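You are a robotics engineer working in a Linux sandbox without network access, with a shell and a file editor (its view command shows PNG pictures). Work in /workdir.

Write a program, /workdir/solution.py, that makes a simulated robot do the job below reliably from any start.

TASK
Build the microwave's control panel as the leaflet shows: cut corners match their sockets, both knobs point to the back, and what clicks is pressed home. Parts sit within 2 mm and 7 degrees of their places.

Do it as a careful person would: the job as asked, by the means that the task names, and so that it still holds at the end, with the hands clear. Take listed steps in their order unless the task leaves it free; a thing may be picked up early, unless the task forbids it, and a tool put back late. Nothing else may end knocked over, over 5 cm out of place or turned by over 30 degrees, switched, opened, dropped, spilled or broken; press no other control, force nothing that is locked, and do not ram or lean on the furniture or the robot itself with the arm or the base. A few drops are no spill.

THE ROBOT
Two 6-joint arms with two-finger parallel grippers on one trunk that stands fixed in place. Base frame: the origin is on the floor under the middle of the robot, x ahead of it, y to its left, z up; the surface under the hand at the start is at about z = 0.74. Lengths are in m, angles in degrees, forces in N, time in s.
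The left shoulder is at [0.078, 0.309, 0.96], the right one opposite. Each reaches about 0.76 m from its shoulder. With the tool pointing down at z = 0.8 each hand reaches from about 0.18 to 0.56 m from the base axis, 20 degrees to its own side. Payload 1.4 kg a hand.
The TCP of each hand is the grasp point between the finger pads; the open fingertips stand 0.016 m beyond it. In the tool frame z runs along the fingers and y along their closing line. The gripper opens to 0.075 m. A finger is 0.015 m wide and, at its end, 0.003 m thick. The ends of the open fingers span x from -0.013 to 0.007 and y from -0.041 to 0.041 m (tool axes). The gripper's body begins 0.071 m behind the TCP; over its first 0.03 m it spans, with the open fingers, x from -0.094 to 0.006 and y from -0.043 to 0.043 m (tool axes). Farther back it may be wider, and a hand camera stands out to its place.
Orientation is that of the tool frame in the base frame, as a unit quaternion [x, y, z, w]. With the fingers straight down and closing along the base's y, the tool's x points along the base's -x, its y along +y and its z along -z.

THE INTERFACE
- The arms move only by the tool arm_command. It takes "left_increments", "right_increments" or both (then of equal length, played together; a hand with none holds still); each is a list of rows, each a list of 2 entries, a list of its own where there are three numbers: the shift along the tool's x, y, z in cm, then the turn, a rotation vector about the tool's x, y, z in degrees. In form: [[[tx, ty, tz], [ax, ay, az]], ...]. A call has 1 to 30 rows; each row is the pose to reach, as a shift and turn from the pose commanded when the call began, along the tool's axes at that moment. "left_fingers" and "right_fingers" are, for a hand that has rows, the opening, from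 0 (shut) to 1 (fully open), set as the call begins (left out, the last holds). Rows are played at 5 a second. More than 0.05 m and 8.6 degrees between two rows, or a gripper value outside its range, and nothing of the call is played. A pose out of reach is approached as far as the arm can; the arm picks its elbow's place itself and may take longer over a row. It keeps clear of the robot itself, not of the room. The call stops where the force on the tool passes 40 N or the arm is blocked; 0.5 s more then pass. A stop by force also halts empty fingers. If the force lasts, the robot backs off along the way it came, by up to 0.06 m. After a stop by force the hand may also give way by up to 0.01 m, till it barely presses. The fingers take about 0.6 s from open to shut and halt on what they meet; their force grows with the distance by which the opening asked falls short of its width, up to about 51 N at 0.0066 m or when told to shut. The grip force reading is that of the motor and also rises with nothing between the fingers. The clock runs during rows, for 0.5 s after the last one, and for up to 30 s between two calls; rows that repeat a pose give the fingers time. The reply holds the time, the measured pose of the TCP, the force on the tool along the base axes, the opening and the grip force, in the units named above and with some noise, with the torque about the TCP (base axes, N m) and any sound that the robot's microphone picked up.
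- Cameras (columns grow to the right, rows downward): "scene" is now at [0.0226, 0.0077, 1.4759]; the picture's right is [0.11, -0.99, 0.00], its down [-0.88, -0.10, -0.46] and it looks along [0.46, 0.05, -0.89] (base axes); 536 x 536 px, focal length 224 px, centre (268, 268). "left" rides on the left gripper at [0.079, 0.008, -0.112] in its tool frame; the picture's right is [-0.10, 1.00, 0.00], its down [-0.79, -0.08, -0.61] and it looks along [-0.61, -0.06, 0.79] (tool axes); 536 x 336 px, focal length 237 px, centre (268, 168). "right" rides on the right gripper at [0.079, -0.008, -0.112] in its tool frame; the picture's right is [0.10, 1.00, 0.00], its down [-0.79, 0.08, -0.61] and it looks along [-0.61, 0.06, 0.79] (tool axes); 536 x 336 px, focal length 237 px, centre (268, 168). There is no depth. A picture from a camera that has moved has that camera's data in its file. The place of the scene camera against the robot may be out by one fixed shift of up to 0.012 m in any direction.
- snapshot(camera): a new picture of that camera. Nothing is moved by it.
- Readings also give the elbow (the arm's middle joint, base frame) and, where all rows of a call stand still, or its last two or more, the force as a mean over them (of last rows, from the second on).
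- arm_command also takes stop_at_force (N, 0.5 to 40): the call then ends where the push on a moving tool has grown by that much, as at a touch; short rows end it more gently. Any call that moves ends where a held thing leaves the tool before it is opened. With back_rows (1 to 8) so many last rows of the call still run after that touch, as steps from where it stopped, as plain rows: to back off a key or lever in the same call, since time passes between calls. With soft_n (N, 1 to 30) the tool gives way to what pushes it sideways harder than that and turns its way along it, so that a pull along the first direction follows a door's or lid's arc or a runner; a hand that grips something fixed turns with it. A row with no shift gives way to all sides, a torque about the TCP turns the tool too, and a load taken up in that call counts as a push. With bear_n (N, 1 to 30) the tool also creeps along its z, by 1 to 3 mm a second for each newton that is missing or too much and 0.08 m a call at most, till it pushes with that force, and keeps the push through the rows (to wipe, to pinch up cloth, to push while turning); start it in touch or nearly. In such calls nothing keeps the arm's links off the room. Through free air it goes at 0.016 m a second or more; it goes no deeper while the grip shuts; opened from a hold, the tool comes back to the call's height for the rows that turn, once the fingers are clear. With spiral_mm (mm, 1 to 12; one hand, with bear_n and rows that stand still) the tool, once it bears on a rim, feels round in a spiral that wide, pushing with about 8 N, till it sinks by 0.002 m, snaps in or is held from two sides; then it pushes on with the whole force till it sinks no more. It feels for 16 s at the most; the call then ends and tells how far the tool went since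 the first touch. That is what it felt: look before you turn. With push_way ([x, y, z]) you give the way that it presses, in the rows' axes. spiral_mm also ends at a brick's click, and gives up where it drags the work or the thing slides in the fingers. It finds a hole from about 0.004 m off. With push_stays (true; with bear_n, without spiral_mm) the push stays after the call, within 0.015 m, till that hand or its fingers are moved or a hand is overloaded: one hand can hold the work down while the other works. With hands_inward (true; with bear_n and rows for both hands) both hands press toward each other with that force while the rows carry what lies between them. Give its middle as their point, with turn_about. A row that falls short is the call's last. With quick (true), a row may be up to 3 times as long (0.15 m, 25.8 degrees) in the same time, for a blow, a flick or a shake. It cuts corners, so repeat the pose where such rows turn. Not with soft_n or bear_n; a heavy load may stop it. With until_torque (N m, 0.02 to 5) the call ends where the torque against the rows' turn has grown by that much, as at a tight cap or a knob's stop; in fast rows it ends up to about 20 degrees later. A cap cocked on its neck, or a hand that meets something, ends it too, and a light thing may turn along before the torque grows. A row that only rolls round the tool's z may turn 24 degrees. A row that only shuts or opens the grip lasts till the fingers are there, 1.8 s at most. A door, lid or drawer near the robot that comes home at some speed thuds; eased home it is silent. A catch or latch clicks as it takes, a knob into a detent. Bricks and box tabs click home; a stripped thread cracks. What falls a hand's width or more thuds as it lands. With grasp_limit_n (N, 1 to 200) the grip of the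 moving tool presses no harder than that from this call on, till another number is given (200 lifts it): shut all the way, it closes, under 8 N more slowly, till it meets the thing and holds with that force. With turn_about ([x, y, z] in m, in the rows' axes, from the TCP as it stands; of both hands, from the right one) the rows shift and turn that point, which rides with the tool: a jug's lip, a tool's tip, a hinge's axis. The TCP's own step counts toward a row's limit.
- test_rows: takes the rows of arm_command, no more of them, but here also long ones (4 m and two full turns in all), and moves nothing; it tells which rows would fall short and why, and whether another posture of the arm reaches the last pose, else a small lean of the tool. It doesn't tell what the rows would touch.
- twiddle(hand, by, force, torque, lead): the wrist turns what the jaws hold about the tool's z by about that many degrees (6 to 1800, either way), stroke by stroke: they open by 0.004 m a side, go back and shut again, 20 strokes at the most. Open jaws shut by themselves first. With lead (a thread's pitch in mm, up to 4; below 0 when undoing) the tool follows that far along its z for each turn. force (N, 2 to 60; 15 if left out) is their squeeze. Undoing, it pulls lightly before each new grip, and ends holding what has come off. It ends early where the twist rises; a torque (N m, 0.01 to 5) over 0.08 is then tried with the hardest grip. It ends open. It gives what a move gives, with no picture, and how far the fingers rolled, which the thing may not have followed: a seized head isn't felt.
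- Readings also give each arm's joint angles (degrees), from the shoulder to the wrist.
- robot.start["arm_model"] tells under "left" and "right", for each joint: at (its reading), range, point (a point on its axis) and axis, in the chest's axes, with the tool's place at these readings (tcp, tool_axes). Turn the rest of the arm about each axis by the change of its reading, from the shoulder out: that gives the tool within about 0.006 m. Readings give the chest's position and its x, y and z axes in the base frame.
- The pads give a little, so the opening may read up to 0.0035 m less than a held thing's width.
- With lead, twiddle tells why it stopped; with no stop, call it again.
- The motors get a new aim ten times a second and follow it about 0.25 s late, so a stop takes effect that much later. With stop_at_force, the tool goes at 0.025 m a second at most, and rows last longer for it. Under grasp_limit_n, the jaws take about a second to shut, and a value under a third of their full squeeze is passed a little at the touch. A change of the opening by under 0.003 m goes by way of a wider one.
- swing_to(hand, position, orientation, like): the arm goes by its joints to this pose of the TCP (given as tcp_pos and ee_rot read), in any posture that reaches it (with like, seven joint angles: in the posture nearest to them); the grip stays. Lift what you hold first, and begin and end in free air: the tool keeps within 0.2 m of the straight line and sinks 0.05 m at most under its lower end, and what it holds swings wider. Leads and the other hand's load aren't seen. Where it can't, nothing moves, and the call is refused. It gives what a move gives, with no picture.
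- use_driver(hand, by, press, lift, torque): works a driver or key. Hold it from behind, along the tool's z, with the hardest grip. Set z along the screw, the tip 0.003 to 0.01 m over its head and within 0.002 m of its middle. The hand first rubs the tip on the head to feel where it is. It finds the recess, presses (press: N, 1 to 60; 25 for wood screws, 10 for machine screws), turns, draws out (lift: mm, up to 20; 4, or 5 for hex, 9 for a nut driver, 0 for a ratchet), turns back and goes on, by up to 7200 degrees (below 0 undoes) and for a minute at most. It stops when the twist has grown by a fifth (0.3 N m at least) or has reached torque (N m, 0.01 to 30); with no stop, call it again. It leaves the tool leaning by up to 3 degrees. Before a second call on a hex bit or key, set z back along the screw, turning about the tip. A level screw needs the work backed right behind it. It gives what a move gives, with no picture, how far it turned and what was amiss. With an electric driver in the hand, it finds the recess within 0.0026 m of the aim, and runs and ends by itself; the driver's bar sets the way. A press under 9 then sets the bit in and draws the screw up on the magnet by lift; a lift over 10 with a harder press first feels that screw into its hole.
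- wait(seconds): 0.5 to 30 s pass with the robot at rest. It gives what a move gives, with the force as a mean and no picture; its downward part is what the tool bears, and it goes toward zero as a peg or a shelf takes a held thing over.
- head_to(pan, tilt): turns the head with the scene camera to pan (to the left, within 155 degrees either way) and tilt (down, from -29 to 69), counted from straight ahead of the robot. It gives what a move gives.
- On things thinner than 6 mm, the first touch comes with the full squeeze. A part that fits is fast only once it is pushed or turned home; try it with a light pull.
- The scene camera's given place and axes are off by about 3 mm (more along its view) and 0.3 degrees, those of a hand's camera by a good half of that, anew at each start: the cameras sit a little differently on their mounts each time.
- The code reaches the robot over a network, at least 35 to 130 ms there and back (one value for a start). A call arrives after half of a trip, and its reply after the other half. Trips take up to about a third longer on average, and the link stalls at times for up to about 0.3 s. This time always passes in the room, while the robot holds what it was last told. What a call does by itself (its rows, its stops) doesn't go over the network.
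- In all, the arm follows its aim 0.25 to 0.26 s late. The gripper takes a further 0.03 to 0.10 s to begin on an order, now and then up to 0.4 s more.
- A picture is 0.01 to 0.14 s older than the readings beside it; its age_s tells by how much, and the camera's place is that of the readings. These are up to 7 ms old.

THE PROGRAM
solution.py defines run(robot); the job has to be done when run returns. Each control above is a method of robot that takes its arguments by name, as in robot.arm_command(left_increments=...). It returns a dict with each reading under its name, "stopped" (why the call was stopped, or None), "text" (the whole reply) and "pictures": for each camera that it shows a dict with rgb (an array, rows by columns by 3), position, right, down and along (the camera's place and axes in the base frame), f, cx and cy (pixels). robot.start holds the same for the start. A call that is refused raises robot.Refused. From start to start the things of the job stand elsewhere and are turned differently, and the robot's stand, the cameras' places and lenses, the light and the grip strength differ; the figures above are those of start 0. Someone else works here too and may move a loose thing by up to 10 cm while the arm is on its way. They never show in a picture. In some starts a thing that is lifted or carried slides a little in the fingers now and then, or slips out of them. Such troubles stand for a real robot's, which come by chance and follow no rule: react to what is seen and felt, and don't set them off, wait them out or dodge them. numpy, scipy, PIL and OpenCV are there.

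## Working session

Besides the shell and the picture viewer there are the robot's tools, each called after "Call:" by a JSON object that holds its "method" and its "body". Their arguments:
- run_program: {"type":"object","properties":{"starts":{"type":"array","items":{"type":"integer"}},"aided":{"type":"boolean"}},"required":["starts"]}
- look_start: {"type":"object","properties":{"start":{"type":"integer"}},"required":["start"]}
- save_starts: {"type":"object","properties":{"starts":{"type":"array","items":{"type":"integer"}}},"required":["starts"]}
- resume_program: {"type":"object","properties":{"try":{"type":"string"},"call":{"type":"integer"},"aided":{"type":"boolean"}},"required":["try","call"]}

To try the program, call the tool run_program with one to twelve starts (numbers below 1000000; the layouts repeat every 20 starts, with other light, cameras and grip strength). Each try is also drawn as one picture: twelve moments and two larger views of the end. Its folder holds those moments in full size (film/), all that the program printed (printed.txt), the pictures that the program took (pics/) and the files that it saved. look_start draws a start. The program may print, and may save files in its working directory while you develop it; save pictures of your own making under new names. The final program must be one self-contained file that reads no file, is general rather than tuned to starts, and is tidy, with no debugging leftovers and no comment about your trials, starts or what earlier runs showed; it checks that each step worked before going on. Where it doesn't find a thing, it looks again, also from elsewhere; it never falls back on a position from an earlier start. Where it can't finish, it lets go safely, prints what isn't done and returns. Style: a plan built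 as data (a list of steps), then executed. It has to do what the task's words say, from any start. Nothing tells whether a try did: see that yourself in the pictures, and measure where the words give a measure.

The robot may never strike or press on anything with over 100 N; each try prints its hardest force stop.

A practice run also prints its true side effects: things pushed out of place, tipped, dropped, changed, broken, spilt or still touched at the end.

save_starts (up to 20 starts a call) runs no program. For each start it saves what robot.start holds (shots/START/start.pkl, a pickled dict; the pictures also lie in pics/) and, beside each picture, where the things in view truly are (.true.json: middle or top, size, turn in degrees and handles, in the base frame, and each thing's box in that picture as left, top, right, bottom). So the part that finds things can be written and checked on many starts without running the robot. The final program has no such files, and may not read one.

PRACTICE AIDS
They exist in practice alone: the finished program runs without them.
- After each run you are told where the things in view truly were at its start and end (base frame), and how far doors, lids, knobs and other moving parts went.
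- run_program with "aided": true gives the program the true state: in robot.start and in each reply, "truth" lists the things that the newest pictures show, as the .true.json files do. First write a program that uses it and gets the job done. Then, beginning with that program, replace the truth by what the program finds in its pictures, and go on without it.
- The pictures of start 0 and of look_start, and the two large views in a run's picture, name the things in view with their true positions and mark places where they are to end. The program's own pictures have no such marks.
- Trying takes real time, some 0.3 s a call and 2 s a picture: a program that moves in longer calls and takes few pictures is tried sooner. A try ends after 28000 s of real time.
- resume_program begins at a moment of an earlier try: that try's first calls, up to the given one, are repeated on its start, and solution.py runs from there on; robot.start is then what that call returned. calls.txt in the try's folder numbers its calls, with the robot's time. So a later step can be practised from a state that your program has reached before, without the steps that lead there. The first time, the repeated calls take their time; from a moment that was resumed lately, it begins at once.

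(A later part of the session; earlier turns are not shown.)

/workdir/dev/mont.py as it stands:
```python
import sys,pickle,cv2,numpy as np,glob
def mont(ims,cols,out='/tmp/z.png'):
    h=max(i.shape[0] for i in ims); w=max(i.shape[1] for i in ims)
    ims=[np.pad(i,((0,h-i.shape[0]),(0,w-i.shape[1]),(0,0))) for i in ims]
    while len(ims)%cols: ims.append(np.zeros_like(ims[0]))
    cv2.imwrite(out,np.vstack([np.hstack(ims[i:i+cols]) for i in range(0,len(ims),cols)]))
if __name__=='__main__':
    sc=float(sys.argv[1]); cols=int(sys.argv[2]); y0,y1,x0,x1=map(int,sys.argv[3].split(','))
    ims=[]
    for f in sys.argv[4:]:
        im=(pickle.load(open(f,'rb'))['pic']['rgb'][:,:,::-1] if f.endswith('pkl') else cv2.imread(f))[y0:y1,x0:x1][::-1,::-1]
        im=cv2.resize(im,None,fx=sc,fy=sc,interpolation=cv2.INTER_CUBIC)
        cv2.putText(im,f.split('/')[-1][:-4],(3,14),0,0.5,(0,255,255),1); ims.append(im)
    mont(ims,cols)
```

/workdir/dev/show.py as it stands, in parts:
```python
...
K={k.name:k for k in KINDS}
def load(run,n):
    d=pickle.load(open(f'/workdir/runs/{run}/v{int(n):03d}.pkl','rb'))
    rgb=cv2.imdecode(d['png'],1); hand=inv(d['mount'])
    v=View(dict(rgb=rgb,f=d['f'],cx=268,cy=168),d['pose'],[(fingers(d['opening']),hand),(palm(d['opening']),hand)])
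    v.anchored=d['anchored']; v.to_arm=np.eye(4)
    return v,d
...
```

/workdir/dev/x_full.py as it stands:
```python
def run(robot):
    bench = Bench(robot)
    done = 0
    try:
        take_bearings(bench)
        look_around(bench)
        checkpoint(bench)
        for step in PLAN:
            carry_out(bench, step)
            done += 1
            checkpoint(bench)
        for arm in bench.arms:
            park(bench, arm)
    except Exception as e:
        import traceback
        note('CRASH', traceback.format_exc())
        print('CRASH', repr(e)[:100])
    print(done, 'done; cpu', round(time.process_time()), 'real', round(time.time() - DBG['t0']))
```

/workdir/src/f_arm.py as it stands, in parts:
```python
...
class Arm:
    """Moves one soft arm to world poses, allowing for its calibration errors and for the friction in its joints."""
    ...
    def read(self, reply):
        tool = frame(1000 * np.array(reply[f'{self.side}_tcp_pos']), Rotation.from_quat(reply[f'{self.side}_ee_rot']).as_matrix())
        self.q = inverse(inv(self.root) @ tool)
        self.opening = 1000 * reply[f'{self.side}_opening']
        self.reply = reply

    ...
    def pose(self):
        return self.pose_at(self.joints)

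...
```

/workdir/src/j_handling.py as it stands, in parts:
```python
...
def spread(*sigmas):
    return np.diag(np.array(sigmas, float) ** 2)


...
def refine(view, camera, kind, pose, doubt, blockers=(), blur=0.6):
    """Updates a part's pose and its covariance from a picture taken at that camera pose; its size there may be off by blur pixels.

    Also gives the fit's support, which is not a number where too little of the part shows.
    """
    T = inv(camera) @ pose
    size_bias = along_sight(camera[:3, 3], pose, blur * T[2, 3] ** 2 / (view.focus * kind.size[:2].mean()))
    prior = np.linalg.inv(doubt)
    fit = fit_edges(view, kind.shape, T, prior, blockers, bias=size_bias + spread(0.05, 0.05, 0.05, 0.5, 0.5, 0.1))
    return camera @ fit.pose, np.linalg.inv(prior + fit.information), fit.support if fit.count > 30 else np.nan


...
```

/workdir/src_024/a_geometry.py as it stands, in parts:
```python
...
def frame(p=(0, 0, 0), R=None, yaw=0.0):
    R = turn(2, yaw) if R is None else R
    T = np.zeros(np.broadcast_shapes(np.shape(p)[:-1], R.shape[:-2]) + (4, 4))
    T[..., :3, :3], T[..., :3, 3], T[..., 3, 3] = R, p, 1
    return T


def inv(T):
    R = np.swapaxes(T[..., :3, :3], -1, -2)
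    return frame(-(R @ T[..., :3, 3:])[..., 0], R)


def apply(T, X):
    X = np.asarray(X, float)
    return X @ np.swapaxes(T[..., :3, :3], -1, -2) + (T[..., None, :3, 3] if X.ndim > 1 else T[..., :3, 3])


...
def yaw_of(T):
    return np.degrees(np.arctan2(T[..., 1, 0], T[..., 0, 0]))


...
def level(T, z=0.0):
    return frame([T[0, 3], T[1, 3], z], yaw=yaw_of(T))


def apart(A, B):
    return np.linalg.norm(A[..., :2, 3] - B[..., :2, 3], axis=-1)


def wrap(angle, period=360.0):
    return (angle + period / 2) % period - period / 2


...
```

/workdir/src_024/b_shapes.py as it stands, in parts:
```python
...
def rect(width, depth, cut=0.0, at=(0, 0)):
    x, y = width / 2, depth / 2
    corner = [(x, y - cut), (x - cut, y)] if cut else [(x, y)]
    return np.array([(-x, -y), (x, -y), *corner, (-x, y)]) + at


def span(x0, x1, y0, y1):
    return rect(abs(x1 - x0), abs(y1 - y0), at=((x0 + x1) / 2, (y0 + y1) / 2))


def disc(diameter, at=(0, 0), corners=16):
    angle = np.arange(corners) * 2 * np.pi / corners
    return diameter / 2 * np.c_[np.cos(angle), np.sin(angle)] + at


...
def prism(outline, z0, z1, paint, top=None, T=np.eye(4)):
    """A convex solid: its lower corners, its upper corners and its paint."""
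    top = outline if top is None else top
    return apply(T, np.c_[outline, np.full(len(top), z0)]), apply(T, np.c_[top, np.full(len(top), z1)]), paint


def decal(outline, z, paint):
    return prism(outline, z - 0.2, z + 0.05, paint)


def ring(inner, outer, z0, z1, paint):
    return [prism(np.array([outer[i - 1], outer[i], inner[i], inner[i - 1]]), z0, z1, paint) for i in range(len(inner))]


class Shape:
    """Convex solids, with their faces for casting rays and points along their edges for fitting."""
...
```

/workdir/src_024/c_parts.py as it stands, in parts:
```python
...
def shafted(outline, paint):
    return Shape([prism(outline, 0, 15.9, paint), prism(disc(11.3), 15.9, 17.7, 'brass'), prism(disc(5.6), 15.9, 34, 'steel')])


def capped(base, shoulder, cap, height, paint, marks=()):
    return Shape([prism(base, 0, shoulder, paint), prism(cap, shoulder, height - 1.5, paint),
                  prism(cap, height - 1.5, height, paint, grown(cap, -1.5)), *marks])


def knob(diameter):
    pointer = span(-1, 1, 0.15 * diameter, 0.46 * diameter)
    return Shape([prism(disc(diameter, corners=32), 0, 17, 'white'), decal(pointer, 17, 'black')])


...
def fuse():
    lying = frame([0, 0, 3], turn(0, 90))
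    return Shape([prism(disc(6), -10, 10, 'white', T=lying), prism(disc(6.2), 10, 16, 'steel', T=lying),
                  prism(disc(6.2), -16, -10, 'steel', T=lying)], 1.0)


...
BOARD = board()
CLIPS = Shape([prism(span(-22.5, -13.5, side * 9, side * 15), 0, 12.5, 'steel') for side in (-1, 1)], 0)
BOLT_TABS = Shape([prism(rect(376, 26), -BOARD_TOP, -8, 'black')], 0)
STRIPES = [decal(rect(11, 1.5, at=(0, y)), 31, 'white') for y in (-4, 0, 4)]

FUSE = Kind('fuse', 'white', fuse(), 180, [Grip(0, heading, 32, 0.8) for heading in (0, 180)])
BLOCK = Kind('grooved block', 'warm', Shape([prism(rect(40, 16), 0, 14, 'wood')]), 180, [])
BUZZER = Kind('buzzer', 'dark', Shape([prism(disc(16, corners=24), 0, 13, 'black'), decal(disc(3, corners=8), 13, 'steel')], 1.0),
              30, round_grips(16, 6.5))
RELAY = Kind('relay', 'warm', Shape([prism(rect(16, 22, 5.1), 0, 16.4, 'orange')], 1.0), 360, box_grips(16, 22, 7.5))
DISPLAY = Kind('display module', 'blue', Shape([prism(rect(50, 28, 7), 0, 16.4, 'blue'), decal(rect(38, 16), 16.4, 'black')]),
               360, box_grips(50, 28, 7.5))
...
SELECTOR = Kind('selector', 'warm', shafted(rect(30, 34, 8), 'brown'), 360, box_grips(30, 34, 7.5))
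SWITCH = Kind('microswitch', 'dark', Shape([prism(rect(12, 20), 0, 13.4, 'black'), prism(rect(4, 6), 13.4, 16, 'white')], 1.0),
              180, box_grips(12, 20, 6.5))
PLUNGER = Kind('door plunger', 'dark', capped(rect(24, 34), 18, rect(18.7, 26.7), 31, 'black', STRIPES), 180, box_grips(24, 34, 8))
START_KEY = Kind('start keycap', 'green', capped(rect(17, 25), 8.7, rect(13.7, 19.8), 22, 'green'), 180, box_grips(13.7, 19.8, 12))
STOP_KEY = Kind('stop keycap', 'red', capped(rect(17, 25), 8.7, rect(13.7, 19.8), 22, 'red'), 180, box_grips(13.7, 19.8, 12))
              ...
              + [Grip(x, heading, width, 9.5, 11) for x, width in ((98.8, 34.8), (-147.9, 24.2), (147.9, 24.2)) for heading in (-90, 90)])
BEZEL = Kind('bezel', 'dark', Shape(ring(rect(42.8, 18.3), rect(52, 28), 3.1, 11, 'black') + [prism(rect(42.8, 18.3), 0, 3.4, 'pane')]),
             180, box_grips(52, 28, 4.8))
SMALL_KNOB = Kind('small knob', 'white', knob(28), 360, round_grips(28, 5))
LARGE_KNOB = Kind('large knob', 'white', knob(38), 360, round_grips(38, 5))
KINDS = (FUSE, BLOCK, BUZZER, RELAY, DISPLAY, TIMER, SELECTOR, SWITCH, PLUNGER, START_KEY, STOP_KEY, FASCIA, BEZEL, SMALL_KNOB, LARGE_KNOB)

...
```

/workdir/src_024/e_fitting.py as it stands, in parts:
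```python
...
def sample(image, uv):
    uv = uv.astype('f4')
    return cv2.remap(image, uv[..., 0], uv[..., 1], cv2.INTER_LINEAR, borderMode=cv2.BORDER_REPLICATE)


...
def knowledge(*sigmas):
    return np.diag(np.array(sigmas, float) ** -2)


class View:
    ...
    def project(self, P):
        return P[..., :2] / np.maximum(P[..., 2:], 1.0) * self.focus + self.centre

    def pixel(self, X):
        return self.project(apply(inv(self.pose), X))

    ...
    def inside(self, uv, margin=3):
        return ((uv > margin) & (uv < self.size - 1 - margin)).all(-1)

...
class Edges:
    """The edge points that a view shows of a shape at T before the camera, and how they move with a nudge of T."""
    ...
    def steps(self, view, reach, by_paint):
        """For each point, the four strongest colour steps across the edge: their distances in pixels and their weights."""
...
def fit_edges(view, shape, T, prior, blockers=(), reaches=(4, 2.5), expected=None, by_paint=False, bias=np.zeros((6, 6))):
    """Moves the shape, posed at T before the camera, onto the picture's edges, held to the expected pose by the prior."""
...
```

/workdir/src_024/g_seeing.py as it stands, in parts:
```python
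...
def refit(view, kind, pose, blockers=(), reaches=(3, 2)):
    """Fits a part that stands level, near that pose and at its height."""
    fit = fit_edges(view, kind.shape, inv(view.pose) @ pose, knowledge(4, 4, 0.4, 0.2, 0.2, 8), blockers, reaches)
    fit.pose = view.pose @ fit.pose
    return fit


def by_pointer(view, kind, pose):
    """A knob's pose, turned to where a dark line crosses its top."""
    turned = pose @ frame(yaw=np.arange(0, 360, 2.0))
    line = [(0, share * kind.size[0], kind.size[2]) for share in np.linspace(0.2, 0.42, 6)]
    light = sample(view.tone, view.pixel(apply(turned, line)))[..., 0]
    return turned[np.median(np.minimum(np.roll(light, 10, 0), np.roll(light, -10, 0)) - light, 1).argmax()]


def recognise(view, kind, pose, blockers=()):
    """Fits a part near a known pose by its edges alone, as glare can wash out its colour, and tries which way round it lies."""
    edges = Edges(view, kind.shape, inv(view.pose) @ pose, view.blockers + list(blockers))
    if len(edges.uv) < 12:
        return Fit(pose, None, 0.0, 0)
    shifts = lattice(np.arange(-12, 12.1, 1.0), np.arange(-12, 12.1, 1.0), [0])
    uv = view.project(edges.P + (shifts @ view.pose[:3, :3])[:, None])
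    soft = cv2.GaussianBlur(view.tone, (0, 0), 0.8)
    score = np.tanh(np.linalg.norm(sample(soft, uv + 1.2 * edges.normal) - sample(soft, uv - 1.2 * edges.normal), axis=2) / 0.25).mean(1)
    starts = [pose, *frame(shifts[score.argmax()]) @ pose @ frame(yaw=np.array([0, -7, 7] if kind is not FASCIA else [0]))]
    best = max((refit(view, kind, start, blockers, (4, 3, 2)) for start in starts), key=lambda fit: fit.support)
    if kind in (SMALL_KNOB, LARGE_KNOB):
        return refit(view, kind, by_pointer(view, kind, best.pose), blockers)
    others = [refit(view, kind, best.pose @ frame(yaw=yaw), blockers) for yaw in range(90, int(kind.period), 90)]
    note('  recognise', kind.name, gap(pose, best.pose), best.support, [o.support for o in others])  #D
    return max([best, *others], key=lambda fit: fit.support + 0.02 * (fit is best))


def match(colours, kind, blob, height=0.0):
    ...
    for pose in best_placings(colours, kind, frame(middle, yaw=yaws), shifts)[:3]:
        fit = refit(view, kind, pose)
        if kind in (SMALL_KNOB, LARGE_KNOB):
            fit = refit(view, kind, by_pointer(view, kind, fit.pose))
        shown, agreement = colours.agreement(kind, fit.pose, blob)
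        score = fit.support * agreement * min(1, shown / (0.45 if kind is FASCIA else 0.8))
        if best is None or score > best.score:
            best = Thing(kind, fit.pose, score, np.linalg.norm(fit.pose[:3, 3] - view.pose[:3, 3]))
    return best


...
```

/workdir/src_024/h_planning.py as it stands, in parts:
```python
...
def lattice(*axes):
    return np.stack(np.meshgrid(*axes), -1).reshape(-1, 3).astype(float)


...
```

View /tmp/z.png

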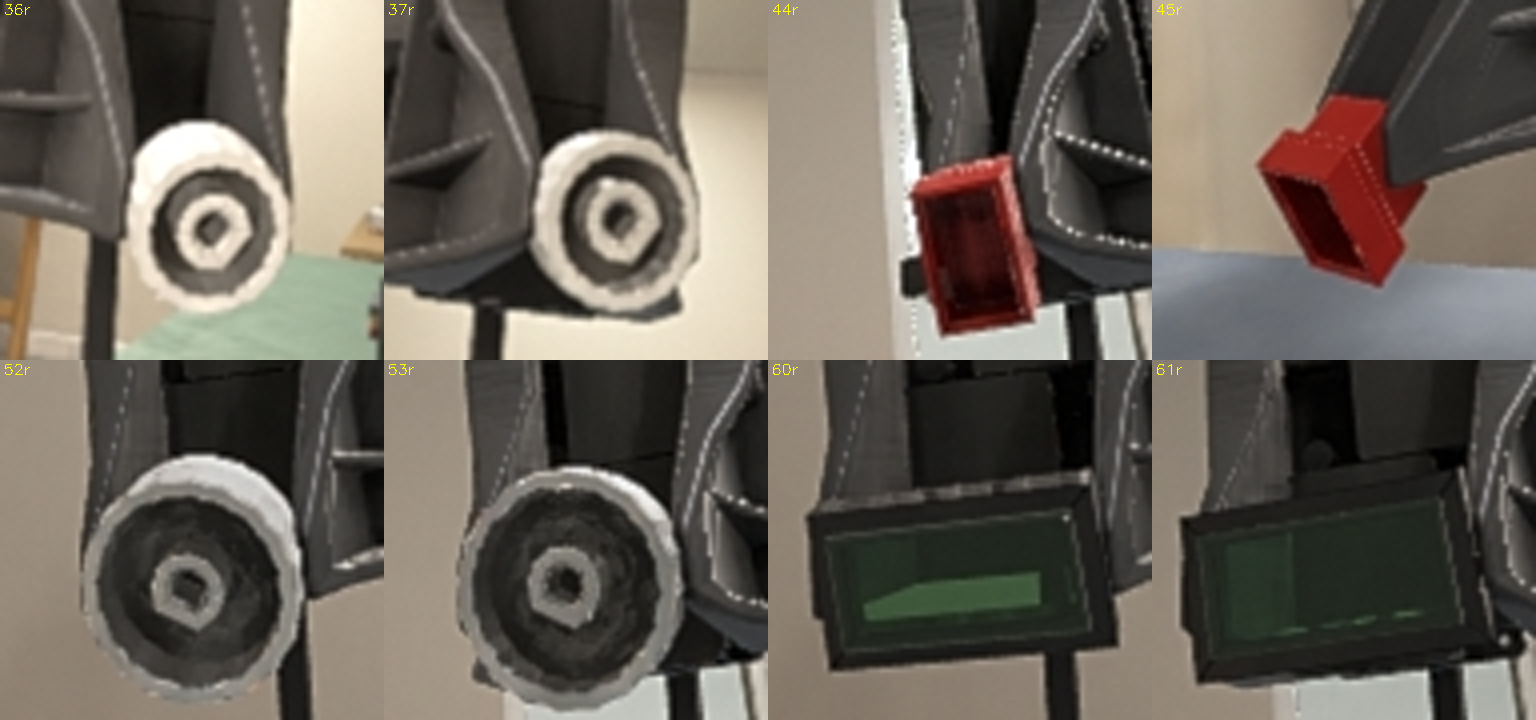

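```bash
cd /workdir
grep -n "def relax\|def realign\|def pinched\|def in_pads" src/*.py; ls runs | tail -3
cat > dev/sizes.py <<'E'
"""sizes.py RUN.. : how much smaller / lower parts look than their models, from hover views on the table and seated views"""
import sys,glob,re
sys.path[:0]=['/workdir','/workdir/dev']
from show import *
def variant(kind,d):
    """d: shrink in x, shrink in y, height change of the top of the first solid, height change of the others"""
    out=[]
    for i,(lo,hi,p) in enumerate(kind.shape.solids):
        k=np.r_[1-2*d[:2]/kind.size[:2],1]
        up=d[2] if i==0 else d[3]
        out.append((lo*k+[0,0,0 if i==0 else (d[2] if hi[0,2]-lo[0,2]<0.5 and abs(hi[0,2]-kind.shape.solids[0][1][0,2])<0.2 else 0)],hi*k+[0,0,up],p))
    return out
res={}
for run in sys.argv[1:]:
    log=open(f'/workdir/runs/{run}/log.txt').read()
    hov={int(m.group(1)) for m in re.finditer(r'v(\d+) +inspect',log)}
    for f in sorted(glob.glob(f'/workdir/runs/{run}/v*.pkl')):
        n=int(f[-7:-4]); v,d=load(run,n)
        if n<30 or not (d['anchored'] or n in hov): continue
        for k,P,fit_ in d['things']:
            if k in('fuse','grooved block','fascia') or (d['held'] and d['held'][0]==k): continue
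            if not fit_ and n not in hov: continue
            T=inv(v.pose)@P
            if np.linalg.norm(T[:3,3])>215 or not v.inside(v.pixel(P[:3,3]),40): continue
            bl=[(K[k2].shape,inv(v.pose)@P2) for k2,P2,f2 in d['things'] if P2 is not P and apart(P,P2)<170]+[(Shape(BOARD.solids[2:],0),inv(v.pose)@d['board'])]*fit_
            if not fit_: T=inv(v.pose)@recognise(v,K[k],level(P)).pose; T=inv(v.pose)@level(v.pose@T)
            fit=fit_edges(v,K[k].shape,T,knowledge(3,3,0.05,0.1,0.1,4),bl,(2.5,2))
            if fit.count<50 or fit.support<0.65: continue
            e=Edges(v,K[k].shape,fit.pose,v.blockers+bl); at,w=e.steps(v,2,False); share=w*np.exp(-0.5*(at/0.9)**2); share/=share.sum(1,keepdims=True)+0.15
            r=(share*at).sum(1)/np.maximum(share.sum(1),1e-6); W=share.sum(1)
            X=K[k].shape.points[e.index]; z1=K[k].shape.solids[0][1][0,2]; half=K[k].size[:2]/2
            out=np.abs(X[:,:2]/half).max(1)>0.65
            J=np.c_[-e.J[:,0]*X[:,0]/half[0]*out,-e.J[:,1]*X[:,1]/half[1]*out,e.J[:,2]*(np.abs(X[:,2]-z1)<0.3),e.J[:,2]*(X[:,2]>z1+1.9)]
            N=e.J[:,[0,1,5]]; A=np.c_[J,N]; H=A.T@(A*W[:,None])+np.diag([0,0,0,0,.01,.01,.01]); g=A.T@(W*r)
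            S=H[:4,4:]@np.linalg.inv(H[4:,4:]); res.setdefault((k,fit_),[]).append((run,H[:4,:4]-S@H[4:,:4],g[:4]-S@g[4:]))
for key,r in sorted(res.items()):
    sol=lambda r:np.linalg.solve(sum(x[1] for x in r)+np.eye(4),sum(x[2] for x in r))
    per=np.array([sol([x for x in r if x[0]==run]) for run in {x[0] for x in r}])
    print(key,len(r),sol(r),'sd',per.std(0))
E
time python3 dev/sizes.py 024_start1 024_start2 024_start3 024_start5 025_start1 021_start0
```

```text
src/f_arm.py:101:    def realign(self):
src/f_arm.py:112:    def relax(self):
src/j_handling.py:182:def pinched(kind, grip, in_hand):
src/j_handling.py:192:def in_pads(arm, axes, *sigmas):
024_start5
025_start1
026_start1
('bezel', False) 2 [0.28 0.12 0.31 0.  ] sd [0. 0. 0. 0.]
('bezel', True) 2 [-0.27  0.01  0.18  0.  ] sd [0. 0. 0. 0.]
('buzzer', False) 6 [0.2  0.19 0.09 0.  ] sd [0.05 0.15 0.25 0.  ]
('buzzer', True) 104 [ 0.05  0.06 -1.03  0.  ] sd [0.1  0.16 0.59 0.  ]
('display module', False) 4 [0.15 0.2  0.11 0.  ] sd [0.24 0.13 0.35 0.  ]
('display module', True) 24 [0.18 0.09 1.14 0.  ] sd [0.11 0.05 0.71 0.  ]
('door plunger', False) 5 [ 0.03  0.06 -0.34 -0.56] sd [0.07 0.04 0.3  0.23]
('door plunger', True) 44 [ 0.01 -0.03 -0.47 -0.55] sd [0.01 0.   0.45 0.35]
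('large knob', False) 3 [ 0.22  0.08 -0.03  0.  ] sd [0.24 0.02 0.08 0.  ]
('microswitch', False) 8 [ 0.11  0.08 -0.24 -0.45] sd [0.03 0.03 0.02 0.11]
('microswitch', True) 52 [-0.02 -0.08 -0.47 -0.7 ] sd [0.05 0.03 0.31 0.42]
('relay', False) 5 [-0.04  0.05 -0.38  0.  ] sd [0.11 0.23 0.23 0.  ]
('relay', True) 52 [-0.04 -0.07 -0.22  0.  ] sd [0.05 0.06 0.36 0.  ]
('selector', False) 5 [ 0.14  0.16  0.06 -0.23] sd [0.16 0.17 0.2  0.26]
('selector', True) 21 [-0.04 -0.1  -0.04 -0.22] sd [0.02 0.02 0.03 0.07]
('small knob', False) 3 [ 0.14  0.14 -0.14  0.  ] sd [0.21 0.14 0.03 0.  ]
('start keycap', False) 4 [ 0.19  0.21 -0.46 -0.42] sd [0.08 0.1  0.27 0.38]
('start keycap', True) 12 [ 0.07  0.24 -0.08  0.04] sd [0.1  0.1  0.07 0.08]
('stop keycap', False) 5 [ 0.12  0.13 -0.63 -0.5 ] sd [0.11 0.02 0.11 0.05]
('stop keycap', True) 7 [-0.16 -0.06 -0.18 -0.19] sd [0.04 0.03 0.13 0.09]
('timer', False) 6 [ 0.12  0.1  -0.07 -0.52] sd [0.05 0.09 0.17 0.09]
('timer', True) 67 [-0.02  0.01 -0.   -0.27] sd [0.03 0.14 0.07 0.09]
real	0m24.355s
user	0m23.508s
sys	0m0.593s
```

```bash
cd /workdir && grep -n "PICK\|inspect\|gripped\|in hand" runs/025_start1/log.txt | grep -A5 "knob" | cut -c1-170 | head -16; python3 dev/show.py 025_start1 5 85,185,218,318 33r 34r 34 61r 62r 62
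```

```text
44:c107 v30 PICK small knob [414.13 -92.01] 18.29 left cost 0.01 width 28 opening 48.00 pitch 16.00 heading -101.71
46:c111 v31   inspect [415.53 -92.59 -1.64] 22.78 0.78 [[l knob [419.00 -84.00 749.00] [740.00 758.00] 23.00 0]]
54:c117 v33   gripped 26.80 59.80
55:c118 v34   in hand [0.01 0.23 -0.38 0.34 -0.14 0.54] 0.79 opening 26.80
56:c120 v35   in hand [0.00 -0.08 -0.16 0.13 -0.11 0.01] 0.81 opening 26.80
61:c134 v38   in hand [0.04 0.04 -0.15 0.20 -0.13 0.09] 0.80 opening 26.80
63:c142 v38 PICK fascia [299.52 135.39] -96.33 right cost 0.00 width 58 opening 75.00 pitch 16.00 heading 83.65
--
106:c217 v58 PICK large knob [543.10 -307.99] 54.02 right cost 0.00 width 38 opening 58.00 pitch 16.00 heading -65.98
107:c220 v59   inspect [542.84 -312.80 -0.31] 55.33 0.85 [[e knob [548.00 -300.00 749.00] [740.00 758.00] 56.00 0]]
114:c225 v61   gripped 37.00 60.00
115:c226 v62   in hand [0.52 0.30 -0.06 0.14 0.06 0.65] 0.83 opening 37.00
116:c228 v63   in hand [0.08 0.05 0.02 0.06 0.06 0.21] 0.84 opening 37.00
120:c242 v66   in hand [0.03 -0.00 -0.10 0.06 0.04 0.27] 0.84 opening 37.00
```

View /tmp/z.png

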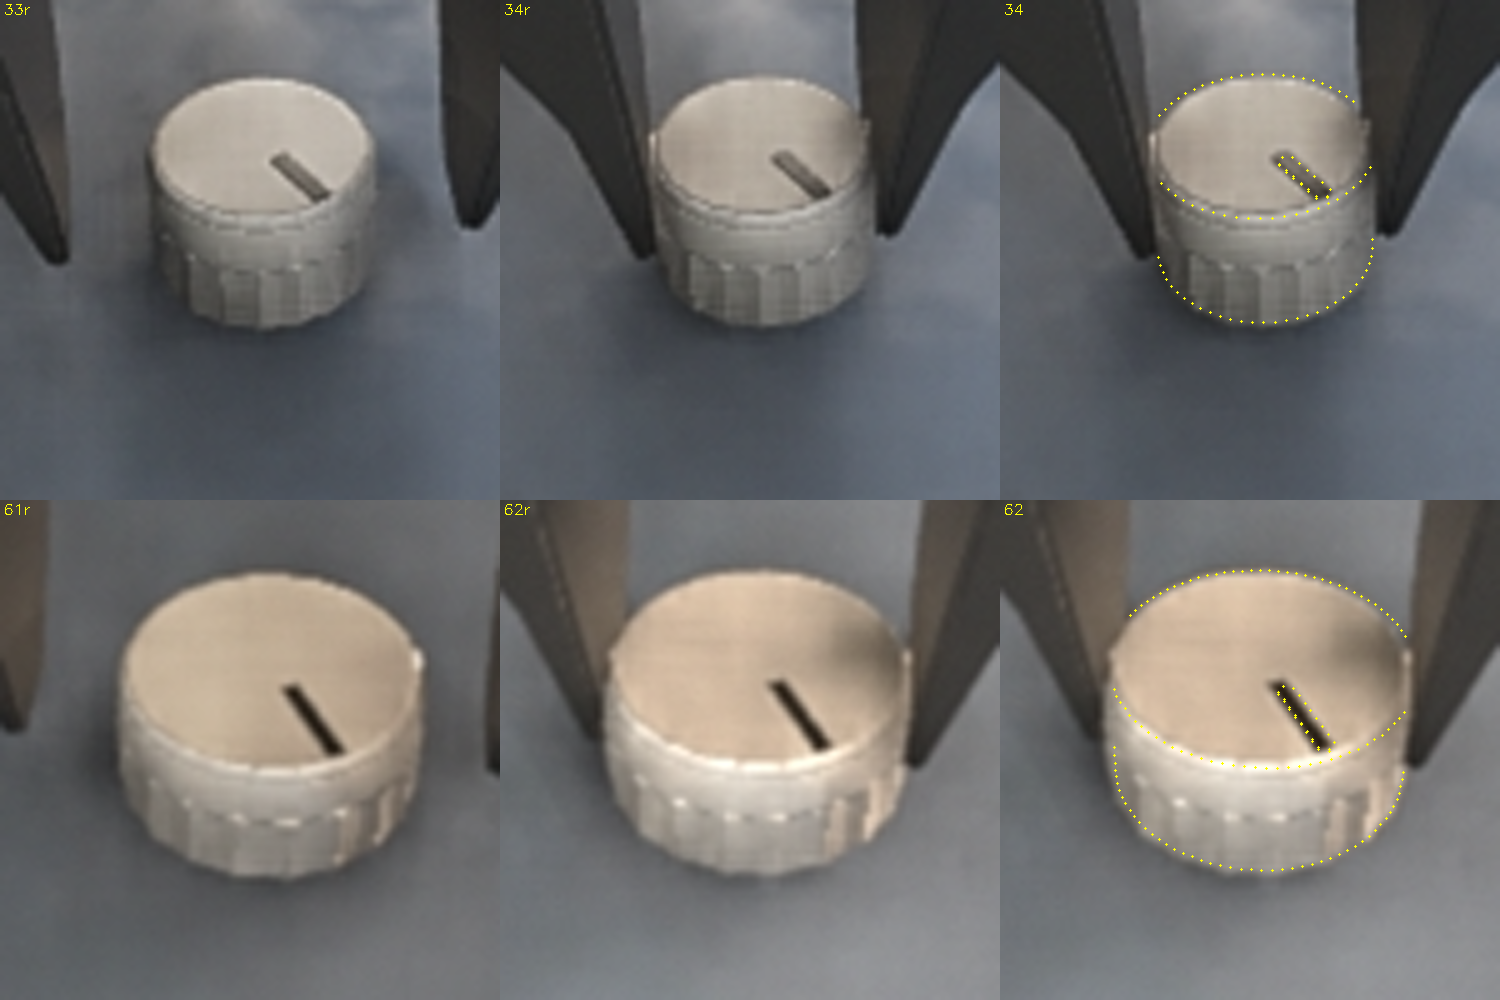

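```bash
cd /workdir && grep -h "heard" runs/02[1-4]*/log.txt | sed 's/.*heard/heard/' | cut -c1-40 | sort | uniq -c; cat > /tmp/ed.py <<'E'
def sub(path, old, new, count=1):
    path='/workdir/src/'+path
    s=open(path).read()
    assert old in s, (path, old[:70])
    open(path,'w').write(s.replace(old,new,count))
def swap(path, start, end, new):
    path='/workdir/src/'+path
    s=open(path).read(); a=s.index(start); b=s.index(end,a+1) if end else len(s)
    open(path,'w').write(s[:a]+new+s[b:])
E
cp /tmp/ed.py dev/ed.py; python3 - <<'E'
import sys; sys.path.insert(0,'/workdir/dev')
from ed import *
f='c_parts.py'
sub(f,"prism(disc(5.6), 15.9, 34, 'steel')","prism(disc(5.6), 15.9, 33.7, 'steel')")
sub(f,'''    pointer = span(-1, 1, 0.15 * diameter, 0.46 * diameter)
    return Shape([prism(disc(diameter, corners=32), 0, 17, 'white'), decal(pointer, 17, 'black')])''','''    pointer = span(-1, 1, 0.13 * diameter, 0.45 * diameter)
    return Shape([prism(disc(diameter - 0.3, corners=32), 0, 16.9, 'white'), decal(pointer, 17.3, 'black')])''')
sub(f,"[prism(span(-22.5, -13.5, side * 9, side * 15), 0, 12.5, 'steel') for side in (-1, 1)]","[prism(span(-22.5, -13.5, side * 9.5, side * 15.5), 0, 11, 'steel') for side in (-1, 1)]")
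sub(f,"at=(0, y)), 31, 'white')","at=(0, y)), 30.5, 'white')")
sub(f,"prism(disc(16, corners=24), 0, 13, 'black'), decal(disc(3, corners=8), 13, 'steel')","prism(disc(15.7, corners=24), 0, 12.9, 'black'), decal(disc(3, corners=8), 12.9, 'steel')")
sub(f,"rect(16, 22, 5.1), 0, 16.4","rect(16, 22, 5.1), 0, 16.1")
sub(f,"prism(rect(50, 28, 7), 0, 16.4, 'blue'), decal(rect(38, 16), 16.4, 'black')","prism(rect(49.7, 27.7, 7), 0, 16.7, 'blue'), decal(rect(38, 16), 16.7, 'black')")
sub(f,"prism(rect(12, 20), 0, 13.4, 'black'), prism(rect(4, 6), 13.4, 16, 'white')","prism(rect(11.9, 19.9), 0, 13.1, 'black'), prism(rect(4, 6), 13.1, 15.5, 'white')")
sub(f,"capped(rect(24, 34), 18, rect(18.7, 26.7), 31,","capped(rect(24, 34), 17.6, rect(18.7, 26.7), 30.5,")
sub(f,"capped(rect(17, 25), 8.7, rect(13.7, 19.8), 22,","capped(rect(16.8, 24.8), 8.3, rect(13.5, 19.6), 21.6,",2)
sub(f,"ring(rect(42.8, 18.3), rect(52, 28), 3.1, 11, 'black')","ring(rect(42.8, 18.3), rect(51.8, 27.8), 3.1, 11.2, 'black')")
sub(f,"KINDS = (FUSE,","KNOBS = (SMALL_KNOB, LARGE_KNOB)\nKINDS = (FUSE,")
f='g_seeing.py'
sub(f,"in (SMALL_KNOB, LARGE_KNOB)","in KNOBS",5)
swap(f,"def by_pointer(","def recognise(",'''def by_pointer(view, kind, T, within=180):
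    """A knob's pose before the camera, turned along the dark line on its top; the line need not quite meet the middle."""
    line = np.array([(0, share * kind.size[0], kind.size[2]) for share in np.linspace(0.17, 0.42, 14)])

    def darkness(poses):
        left, middle, right = (sample(view.tone, view.project(apply(poses, line + [x, 0, 0])))[..., 0] for x in (-2, 0, 2))
        return np.minimum(left, right) - middle, (left + right) / 2 - middle

    turned = T @ frame(yaw=np.arange(-within, within, 2.0))
    T = turned[np.median(darkness(turned)[0], 1).argmax()]
    yaws, offsets, _ = lattice(np.arange(-9, 9, 0.5), np.arange(-1.5, 1.51, 0.1), [0]).T
    score = darkness(T @ frame(yaw=yaws) @ frame(np.outer(offsets, [1, 0, 0])))[1].mean(1)
    weights = np.exp(60 * score / max(score.max(), 0.05) - 0.5 * (offsets / 0.5) ** 2)
    return T @ frame(yaw=weights @ yaws / weights.sum())


''')
sub(f,"        return refit(view, kind, by_pointer(view, kind, best.pose), blockers)\n","        return best\n")
sub(f,'''        if kind in KNOBS:
            fit = refit(view, kind, by_pointer(view, kind, fit.pose))
''','')
sub(f,'''    fit = fit_edges(view, kind.shape, inv(view.pose) @ pose, knowledge(4, 4, 0.4, 0.2, 0.2, 8), blockers, reaches)
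    fit.pose = view.pose @ fit.pose
''','''    prior = knowledge(4, 4, 0.4, 0.2, 0.2, 8)
    fit = fit_edges(view, kind.shape, inv(view.pose) @ pose, prior, blockers, reaches)
    if kind in KNOBS:
        fit = fit_edges(view, kind.shape, by_pointer(view, kind, fit.pose), prior, blockers, reaches)
        fit.pose = by_pointer(view, kind, fit.pose, 10)
    fit.pose = view.pose @ fit.pose
''')
f='j_handling.py'
sub(f,"    return camera @ fit.pose, np.linalg","    if kind in KNOBS:\n        fit.pose = by_pointer(view, kind, fit.pose, 24)\n    return camera @ fit.pose, np.linalg")
E
./build.sh dev/x_full.py && cat > /tmp/kn.py <<'E'
import sys,glob,re
sys.path[:0]=['/workdir','/workdir/dev']
from show import *
for run in sys.argv[1:]:
  out=[]
  for f in sorted(glob.glob(f'/workdir/runs/{run}/v*.pkl')):
    n=int(f[-7:-4]); v,d=load(run,n)
    for k,P,fit_ in d['things']:
        if 'knob' not in k: continue
        t=[t for t in d['truth'] if t['name']==k]
        T=inv(v.pose)@P; dist=np.linalg.norm(T[:3,3])
        if not t or dist>230 or not v.inside(v.pixel(P[:3,3]),40) or t[0]['tilt']>3: continue
        P2,_,s=refine(v,v.pose,K[k],P,spread(2,2,.5,.5,.5,5))
        if s>0.6: out.append((k[0],n,round(dist),round(wrap(yaw_of(P2)-t[0]['yaw']),1)))
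  print(run,' '.join(f'{a}{n}:{e}' for a,n,dd,e in out))
E
python3 /tmp/kn.py 024_start1 024_start2 025_start1 024_start3 | cut -c1-900
```

```text
      1 heard: pop, pop]
      4 heard: pop]
      1 heard: snap stops so far: 1, the hardest
     24 heard: snap]
024_start1 s129:4.5 s130:-0.2 l139:-2.8 l140:-0.6 l142:0.3 s144:-0.5 s145:-0.6 s146:-0.5 s147:-0.6 s148:-1.0 s149:-1.0 s150:-1.8 s151:-0.6
024_start2 l121:-0.1 l122:-1.5 l123:6.2 l124:8.6 l131:-1.3 l132:-1.1 l133:-1.5 l134:-0.2 l135:-1.5 l137:-0.7 l138:-0.8 l139:-0.8 l140:-0.1 l203:-1.4 l204:-0.9 l205:-0.4 l206:-0.8 l207:-1.0 l208:-0.2 l210:-1.2 s217:-0.8 s218:-1.1 s219:-0.2 s220:-0.9 s221:-1.2 s222:-0.2 s223:0.7 s224:1.3 s225:0.1 s226:0.8 s227:0.6 s228:-0.3 s230:0.8 s234:1.8
025_start1 s31:-1.2 s32:-0.2 s33:0.4 s34:0.1 s35:-0.4 s38:-0.2 l59:-0.9 l60:-1.8 l61:-1.2 l62:-0.3 l63:-0.4 l66:-0.3
024_start3 
```

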